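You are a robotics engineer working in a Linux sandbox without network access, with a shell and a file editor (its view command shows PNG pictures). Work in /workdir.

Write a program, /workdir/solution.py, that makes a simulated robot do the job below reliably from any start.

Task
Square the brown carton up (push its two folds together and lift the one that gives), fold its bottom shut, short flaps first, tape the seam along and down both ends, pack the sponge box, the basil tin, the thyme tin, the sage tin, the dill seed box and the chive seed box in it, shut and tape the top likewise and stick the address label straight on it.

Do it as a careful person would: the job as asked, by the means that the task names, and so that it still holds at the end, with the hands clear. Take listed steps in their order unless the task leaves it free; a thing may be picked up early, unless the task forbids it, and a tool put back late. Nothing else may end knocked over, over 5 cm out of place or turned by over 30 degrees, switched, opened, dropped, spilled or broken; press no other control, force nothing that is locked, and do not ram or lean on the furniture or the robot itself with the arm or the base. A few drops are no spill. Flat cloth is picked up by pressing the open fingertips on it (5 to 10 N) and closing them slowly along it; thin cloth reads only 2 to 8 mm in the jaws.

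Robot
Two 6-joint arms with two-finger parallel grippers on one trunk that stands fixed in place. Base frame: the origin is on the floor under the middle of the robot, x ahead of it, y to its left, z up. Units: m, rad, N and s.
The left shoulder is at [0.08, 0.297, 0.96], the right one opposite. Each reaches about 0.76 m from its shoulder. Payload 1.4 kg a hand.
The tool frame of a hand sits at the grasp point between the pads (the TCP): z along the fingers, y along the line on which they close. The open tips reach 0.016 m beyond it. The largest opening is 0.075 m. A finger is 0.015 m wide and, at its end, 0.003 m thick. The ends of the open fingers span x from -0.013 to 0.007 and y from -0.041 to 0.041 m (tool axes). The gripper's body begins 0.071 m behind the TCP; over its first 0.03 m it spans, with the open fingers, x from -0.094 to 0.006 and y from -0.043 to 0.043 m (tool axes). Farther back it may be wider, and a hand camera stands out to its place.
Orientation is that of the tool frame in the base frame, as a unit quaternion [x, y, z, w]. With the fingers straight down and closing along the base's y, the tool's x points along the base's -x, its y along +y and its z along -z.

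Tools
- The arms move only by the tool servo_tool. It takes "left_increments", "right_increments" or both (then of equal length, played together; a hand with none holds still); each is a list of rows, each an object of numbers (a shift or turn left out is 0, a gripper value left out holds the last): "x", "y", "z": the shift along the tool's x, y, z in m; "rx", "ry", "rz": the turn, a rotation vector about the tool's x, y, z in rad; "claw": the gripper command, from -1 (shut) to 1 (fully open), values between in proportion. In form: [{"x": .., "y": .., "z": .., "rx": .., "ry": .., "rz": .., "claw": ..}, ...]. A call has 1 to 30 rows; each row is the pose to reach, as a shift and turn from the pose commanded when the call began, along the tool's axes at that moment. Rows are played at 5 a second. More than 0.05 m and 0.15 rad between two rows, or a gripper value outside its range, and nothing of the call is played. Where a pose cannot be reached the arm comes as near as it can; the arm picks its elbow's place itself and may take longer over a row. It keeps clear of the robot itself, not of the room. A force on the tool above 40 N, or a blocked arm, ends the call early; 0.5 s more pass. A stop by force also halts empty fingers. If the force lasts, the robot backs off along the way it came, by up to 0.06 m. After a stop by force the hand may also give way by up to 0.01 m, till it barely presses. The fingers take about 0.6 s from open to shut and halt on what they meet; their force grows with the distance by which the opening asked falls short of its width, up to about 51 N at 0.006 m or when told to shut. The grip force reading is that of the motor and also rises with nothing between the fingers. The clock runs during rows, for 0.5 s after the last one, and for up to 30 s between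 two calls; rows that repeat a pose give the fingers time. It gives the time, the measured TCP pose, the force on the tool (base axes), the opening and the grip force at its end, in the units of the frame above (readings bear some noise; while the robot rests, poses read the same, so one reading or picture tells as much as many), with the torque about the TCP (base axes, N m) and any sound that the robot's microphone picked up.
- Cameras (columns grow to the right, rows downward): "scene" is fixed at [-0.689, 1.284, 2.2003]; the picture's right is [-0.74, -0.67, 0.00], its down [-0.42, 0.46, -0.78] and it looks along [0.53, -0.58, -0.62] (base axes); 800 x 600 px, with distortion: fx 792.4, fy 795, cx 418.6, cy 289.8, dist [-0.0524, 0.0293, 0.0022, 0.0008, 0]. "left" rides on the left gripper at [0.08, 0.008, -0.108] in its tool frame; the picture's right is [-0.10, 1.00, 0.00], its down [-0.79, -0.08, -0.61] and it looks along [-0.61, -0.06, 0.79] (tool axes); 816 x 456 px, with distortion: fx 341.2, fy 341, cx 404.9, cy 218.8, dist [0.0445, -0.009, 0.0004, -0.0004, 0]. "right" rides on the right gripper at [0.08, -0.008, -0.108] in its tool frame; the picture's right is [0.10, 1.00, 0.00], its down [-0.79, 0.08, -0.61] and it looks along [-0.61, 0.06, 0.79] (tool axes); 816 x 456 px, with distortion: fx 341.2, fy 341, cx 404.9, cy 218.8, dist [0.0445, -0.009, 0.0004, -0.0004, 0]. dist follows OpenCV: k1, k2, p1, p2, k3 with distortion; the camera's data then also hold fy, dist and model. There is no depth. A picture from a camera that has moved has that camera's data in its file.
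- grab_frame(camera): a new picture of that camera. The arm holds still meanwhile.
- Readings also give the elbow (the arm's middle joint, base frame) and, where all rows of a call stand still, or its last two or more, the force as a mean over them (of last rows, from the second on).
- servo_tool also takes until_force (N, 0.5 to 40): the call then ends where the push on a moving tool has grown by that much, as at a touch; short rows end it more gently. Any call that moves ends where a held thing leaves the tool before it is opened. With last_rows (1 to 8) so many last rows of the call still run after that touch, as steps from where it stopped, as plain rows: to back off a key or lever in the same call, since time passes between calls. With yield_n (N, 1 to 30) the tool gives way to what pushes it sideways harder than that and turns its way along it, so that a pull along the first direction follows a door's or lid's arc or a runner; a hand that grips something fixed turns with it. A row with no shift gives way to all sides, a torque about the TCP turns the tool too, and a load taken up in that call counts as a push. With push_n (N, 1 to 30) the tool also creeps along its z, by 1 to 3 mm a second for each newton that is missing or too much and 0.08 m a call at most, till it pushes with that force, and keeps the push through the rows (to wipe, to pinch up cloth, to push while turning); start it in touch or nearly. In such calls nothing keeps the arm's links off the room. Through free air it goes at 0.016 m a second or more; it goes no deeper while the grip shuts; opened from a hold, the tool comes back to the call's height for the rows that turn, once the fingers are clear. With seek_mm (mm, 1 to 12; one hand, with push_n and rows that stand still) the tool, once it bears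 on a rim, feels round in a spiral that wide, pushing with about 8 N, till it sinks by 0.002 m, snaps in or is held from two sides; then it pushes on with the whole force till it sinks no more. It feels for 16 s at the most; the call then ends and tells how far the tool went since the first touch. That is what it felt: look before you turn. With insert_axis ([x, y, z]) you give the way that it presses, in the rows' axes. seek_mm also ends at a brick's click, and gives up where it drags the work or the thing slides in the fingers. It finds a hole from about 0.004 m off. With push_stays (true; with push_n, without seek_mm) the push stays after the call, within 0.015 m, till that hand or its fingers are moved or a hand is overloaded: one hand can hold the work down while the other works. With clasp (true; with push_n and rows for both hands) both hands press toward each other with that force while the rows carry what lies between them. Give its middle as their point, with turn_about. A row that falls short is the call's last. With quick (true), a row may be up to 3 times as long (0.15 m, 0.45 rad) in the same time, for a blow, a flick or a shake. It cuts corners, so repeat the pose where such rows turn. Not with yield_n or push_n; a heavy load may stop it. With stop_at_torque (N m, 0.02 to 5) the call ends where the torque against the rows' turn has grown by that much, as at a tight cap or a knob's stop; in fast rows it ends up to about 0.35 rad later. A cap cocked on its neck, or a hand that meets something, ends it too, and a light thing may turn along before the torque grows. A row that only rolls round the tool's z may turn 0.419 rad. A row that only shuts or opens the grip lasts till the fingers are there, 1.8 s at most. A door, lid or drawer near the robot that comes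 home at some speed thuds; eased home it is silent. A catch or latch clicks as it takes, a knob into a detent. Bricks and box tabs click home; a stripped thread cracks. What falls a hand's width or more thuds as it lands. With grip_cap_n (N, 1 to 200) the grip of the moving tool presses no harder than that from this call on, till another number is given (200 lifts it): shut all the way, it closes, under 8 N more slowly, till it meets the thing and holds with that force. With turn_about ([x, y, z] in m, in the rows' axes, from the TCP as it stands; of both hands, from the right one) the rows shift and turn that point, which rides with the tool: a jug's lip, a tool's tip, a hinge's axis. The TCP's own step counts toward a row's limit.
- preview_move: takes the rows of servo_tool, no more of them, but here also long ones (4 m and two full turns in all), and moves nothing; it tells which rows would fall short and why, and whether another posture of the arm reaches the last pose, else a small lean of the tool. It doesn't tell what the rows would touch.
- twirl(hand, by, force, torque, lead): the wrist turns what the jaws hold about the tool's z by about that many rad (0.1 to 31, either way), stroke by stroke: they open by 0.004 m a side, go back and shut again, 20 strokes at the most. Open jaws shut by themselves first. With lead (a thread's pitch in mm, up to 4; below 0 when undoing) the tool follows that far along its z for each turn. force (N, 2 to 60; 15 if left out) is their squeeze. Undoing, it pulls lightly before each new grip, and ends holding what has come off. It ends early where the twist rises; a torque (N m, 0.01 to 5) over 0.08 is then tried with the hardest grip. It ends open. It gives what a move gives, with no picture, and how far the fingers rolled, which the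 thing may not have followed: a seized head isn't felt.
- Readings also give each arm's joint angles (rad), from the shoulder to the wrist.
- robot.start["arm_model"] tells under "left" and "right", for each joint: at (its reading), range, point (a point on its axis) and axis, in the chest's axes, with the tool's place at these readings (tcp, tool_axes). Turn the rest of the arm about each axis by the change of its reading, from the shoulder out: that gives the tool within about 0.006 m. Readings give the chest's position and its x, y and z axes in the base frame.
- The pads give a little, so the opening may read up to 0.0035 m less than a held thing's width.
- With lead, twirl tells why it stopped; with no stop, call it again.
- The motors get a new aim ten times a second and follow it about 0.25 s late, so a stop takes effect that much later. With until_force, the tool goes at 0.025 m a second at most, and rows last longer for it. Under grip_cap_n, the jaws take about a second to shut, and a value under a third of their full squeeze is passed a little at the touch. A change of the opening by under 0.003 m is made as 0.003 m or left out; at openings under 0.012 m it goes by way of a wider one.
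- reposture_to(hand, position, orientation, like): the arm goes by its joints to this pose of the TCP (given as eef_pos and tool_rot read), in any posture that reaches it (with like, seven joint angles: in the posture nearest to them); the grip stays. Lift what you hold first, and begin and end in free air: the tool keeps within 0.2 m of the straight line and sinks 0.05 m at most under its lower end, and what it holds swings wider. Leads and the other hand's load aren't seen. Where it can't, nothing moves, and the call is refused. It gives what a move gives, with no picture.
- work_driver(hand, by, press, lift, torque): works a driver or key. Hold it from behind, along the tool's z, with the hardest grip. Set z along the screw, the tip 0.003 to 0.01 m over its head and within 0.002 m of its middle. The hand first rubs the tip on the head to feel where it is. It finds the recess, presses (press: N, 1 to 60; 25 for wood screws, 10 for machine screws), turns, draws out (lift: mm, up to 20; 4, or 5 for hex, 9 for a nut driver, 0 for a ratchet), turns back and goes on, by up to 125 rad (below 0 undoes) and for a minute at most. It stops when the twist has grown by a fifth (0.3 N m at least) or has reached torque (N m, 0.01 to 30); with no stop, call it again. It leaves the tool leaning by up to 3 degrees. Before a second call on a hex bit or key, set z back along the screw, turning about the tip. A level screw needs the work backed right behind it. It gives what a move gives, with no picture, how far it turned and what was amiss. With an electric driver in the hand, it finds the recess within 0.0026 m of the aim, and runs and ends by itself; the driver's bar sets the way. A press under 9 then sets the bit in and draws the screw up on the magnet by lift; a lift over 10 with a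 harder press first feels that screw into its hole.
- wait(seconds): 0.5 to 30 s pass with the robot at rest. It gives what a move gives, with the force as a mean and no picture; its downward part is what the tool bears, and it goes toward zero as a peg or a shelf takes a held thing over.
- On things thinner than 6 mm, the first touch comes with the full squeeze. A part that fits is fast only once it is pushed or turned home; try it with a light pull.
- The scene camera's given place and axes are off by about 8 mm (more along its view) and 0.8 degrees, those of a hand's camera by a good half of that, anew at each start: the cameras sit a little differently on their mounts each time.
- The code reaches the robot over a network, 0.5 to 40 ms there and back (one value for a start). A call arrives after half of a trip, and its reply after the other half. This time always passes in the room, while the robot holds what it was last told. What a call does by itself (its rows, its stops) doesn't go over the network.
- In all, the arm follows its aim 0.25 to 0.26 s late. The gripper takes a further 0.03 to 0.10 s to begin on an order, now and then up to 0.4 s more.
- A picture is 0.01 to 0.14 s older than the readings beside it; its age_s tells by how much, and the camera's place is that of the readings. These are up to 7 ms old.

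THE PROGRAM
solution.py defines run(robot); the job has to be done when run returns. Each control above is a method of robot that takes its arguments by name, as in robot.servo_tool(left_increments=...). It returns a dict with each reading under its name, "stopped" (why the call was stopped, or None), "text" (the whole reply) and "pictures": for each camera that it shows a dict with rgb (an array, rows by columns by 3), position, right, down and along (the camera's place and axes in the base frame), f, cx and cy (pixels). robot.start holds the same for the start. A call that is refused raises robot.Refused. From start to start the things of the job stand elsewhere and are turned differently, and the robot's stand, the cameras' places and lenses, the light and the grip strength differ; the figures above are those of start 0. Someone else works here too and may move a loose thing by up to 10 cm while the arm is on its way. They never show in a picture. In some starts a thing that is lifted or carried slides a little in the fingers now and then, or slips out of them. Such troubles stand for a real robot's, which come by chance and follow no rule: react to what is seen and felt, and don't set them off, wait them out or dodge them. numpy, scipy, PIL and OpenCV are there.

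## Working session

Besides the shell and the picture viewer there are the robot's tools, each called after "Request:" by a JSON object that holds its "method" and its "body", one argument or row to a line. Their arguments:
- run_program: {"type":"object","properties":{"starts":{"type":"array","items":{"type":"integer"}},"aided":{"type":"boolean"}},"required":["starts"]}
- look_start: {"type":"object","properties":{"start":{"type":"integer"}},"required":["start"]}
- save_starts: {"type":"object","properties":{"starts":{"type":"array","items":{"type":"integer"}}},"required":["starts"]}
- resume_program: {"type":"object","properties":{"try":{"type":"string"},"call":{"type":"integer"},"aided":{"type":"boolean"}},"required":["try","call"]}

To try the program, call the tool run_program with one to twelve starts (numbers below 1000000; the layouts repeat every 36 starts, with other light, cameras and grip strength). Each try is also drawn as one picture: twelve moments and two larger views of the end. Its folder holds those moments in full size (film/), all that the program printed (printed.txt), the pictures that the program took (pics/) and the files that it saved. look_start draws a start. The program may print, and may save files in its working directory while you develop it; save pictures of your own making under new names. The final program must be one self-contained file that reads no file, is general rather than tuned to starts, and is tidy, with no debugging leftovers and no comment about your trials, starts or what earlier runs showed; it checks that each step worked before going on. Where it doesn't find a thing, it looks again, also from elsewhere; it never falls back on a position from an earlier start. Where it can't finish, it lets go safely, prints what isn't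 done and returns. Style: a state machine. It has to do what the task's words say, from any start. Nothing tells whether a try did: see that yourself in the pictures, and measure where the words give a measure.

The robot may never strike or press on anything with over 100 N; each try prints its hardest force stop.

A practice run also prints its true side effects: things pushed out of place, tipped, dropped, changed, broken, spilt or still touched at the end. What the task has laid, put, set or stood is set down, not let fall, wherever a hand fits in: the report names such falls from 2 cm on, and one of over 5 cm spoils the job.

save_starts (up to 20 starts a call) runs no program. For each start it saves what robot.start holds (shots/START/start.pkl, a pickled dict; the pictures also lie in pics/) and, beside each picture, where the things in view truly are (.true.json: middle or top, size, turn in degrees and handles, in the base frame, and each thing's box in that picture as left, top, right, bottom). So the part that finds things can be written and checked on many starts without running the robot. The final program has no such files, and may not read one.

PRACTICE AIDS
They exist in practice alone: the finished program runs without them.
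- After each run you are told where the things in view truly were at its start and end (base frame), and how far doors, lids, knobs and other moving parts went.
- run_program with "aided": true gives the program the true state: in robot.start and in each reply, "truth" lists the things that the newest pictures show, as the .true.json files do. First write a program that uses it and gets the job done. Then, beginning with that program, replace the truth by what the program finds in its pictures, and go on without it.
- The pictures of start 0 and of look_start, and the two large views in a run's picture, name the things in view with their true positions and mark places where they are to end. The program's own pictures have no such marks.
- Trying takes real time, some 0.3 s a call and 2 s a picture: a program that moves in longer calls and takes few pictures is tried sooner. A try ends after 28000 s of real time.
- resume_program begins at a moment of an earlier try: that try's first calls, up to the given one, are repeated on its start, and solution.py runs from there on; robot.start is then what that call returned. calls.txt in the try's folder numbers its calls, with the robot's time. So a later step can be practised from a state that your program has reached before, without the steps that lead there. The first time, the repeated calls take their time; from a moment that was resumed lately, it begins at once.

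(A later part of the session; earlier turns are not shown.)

View /tmp/v126.png

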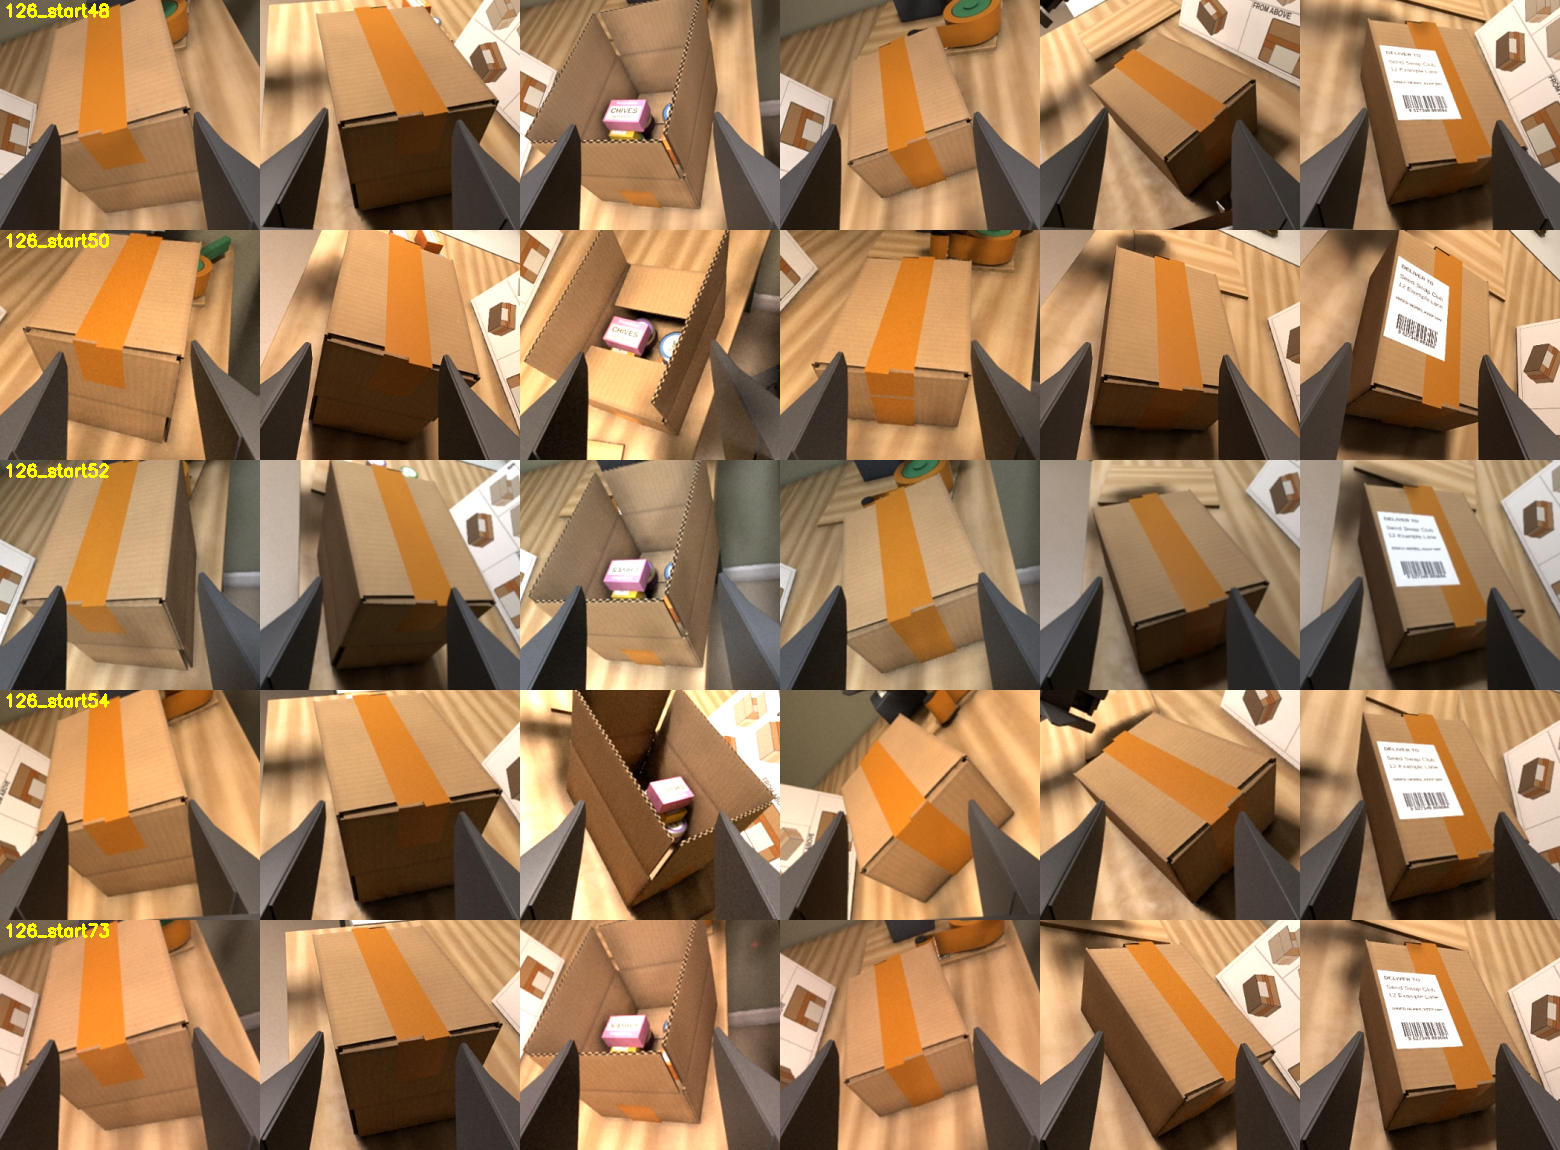

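View /tmp/ends.png

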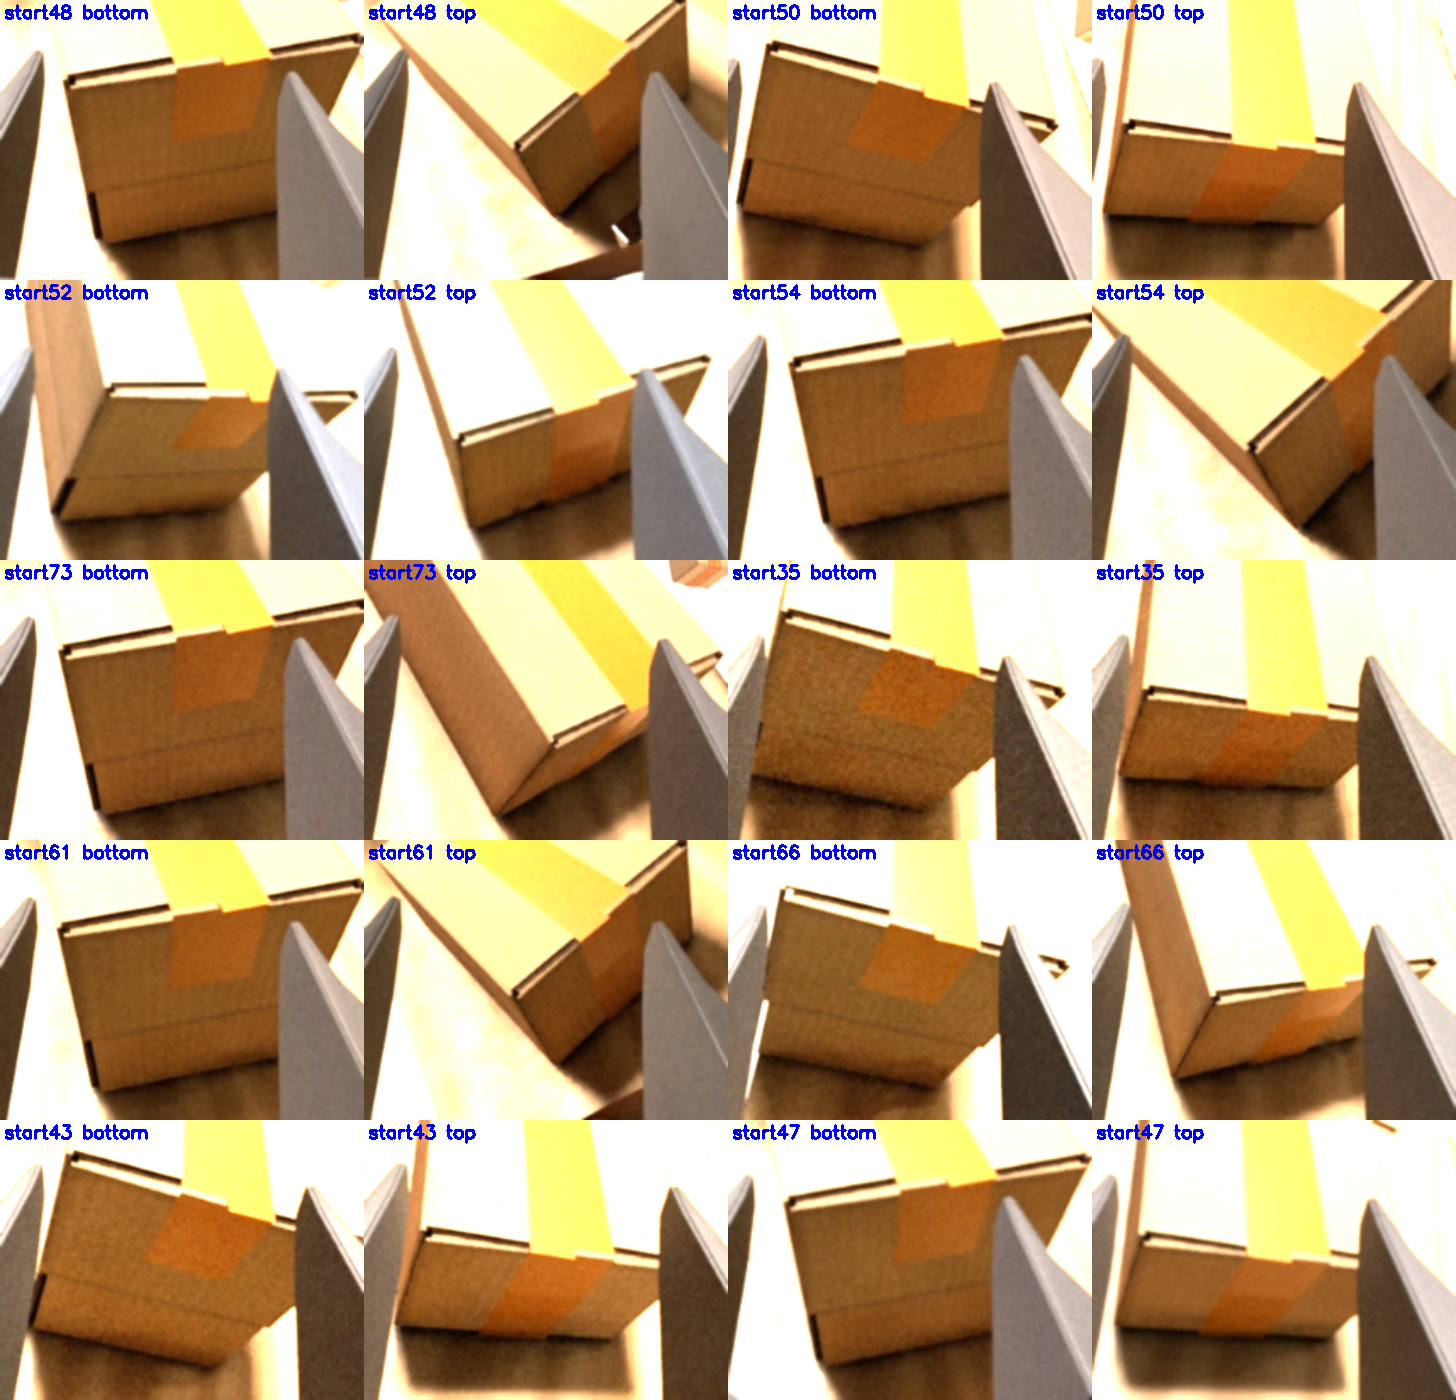

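```bash
cd /workdir && for r in runs/125_start* runs/126_start*; do cmp solution.py $r/solution.py || echo DIFF $r; done; grep -nE '^(import|from) ' solution.py; grep -nE 'truth|pickle|imread|imwrite|np\.(load|save)|[^_.a-z]open\(|TODO|debug' solution.py; grep -n 'print(' solution.py; cat runs/125_start*/printed.txt runs/126_start*/printed.txt
```

```text
2:import contextlib
3:import copy
4:import functools
5:import itertools
6:import re
7:from collections import Counter
8:from dataclasses import dataclass, field, replace
9:from enum import Enum
11:import cv2
12:import numpy as np
13:from scipy.linalg import block_diag
14:from scipy.ndimage import maximum_filter
15:from scipy.optimize import least_squares
16:from scipy.spatial import ConvexHull
17:from scipy.spatial.distance import cdist
18:from scipy.spatial.transform import Rotation
1982:    def open(self):
1802:                print(f'Trying to {self.state.value}: {trouble}.')
2225:            print('The tape may not run down both ends.')
2475:        print(f'Not done: {job.state.value}, and all that follows it. Not packed: {left_out}.')
Trying to pack the goods: what the hand is to take has been moved.
Trying to turn the carton upright: a pose was out of reach.
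Trying to tape the seam: what was held slipped from the fingers.
```

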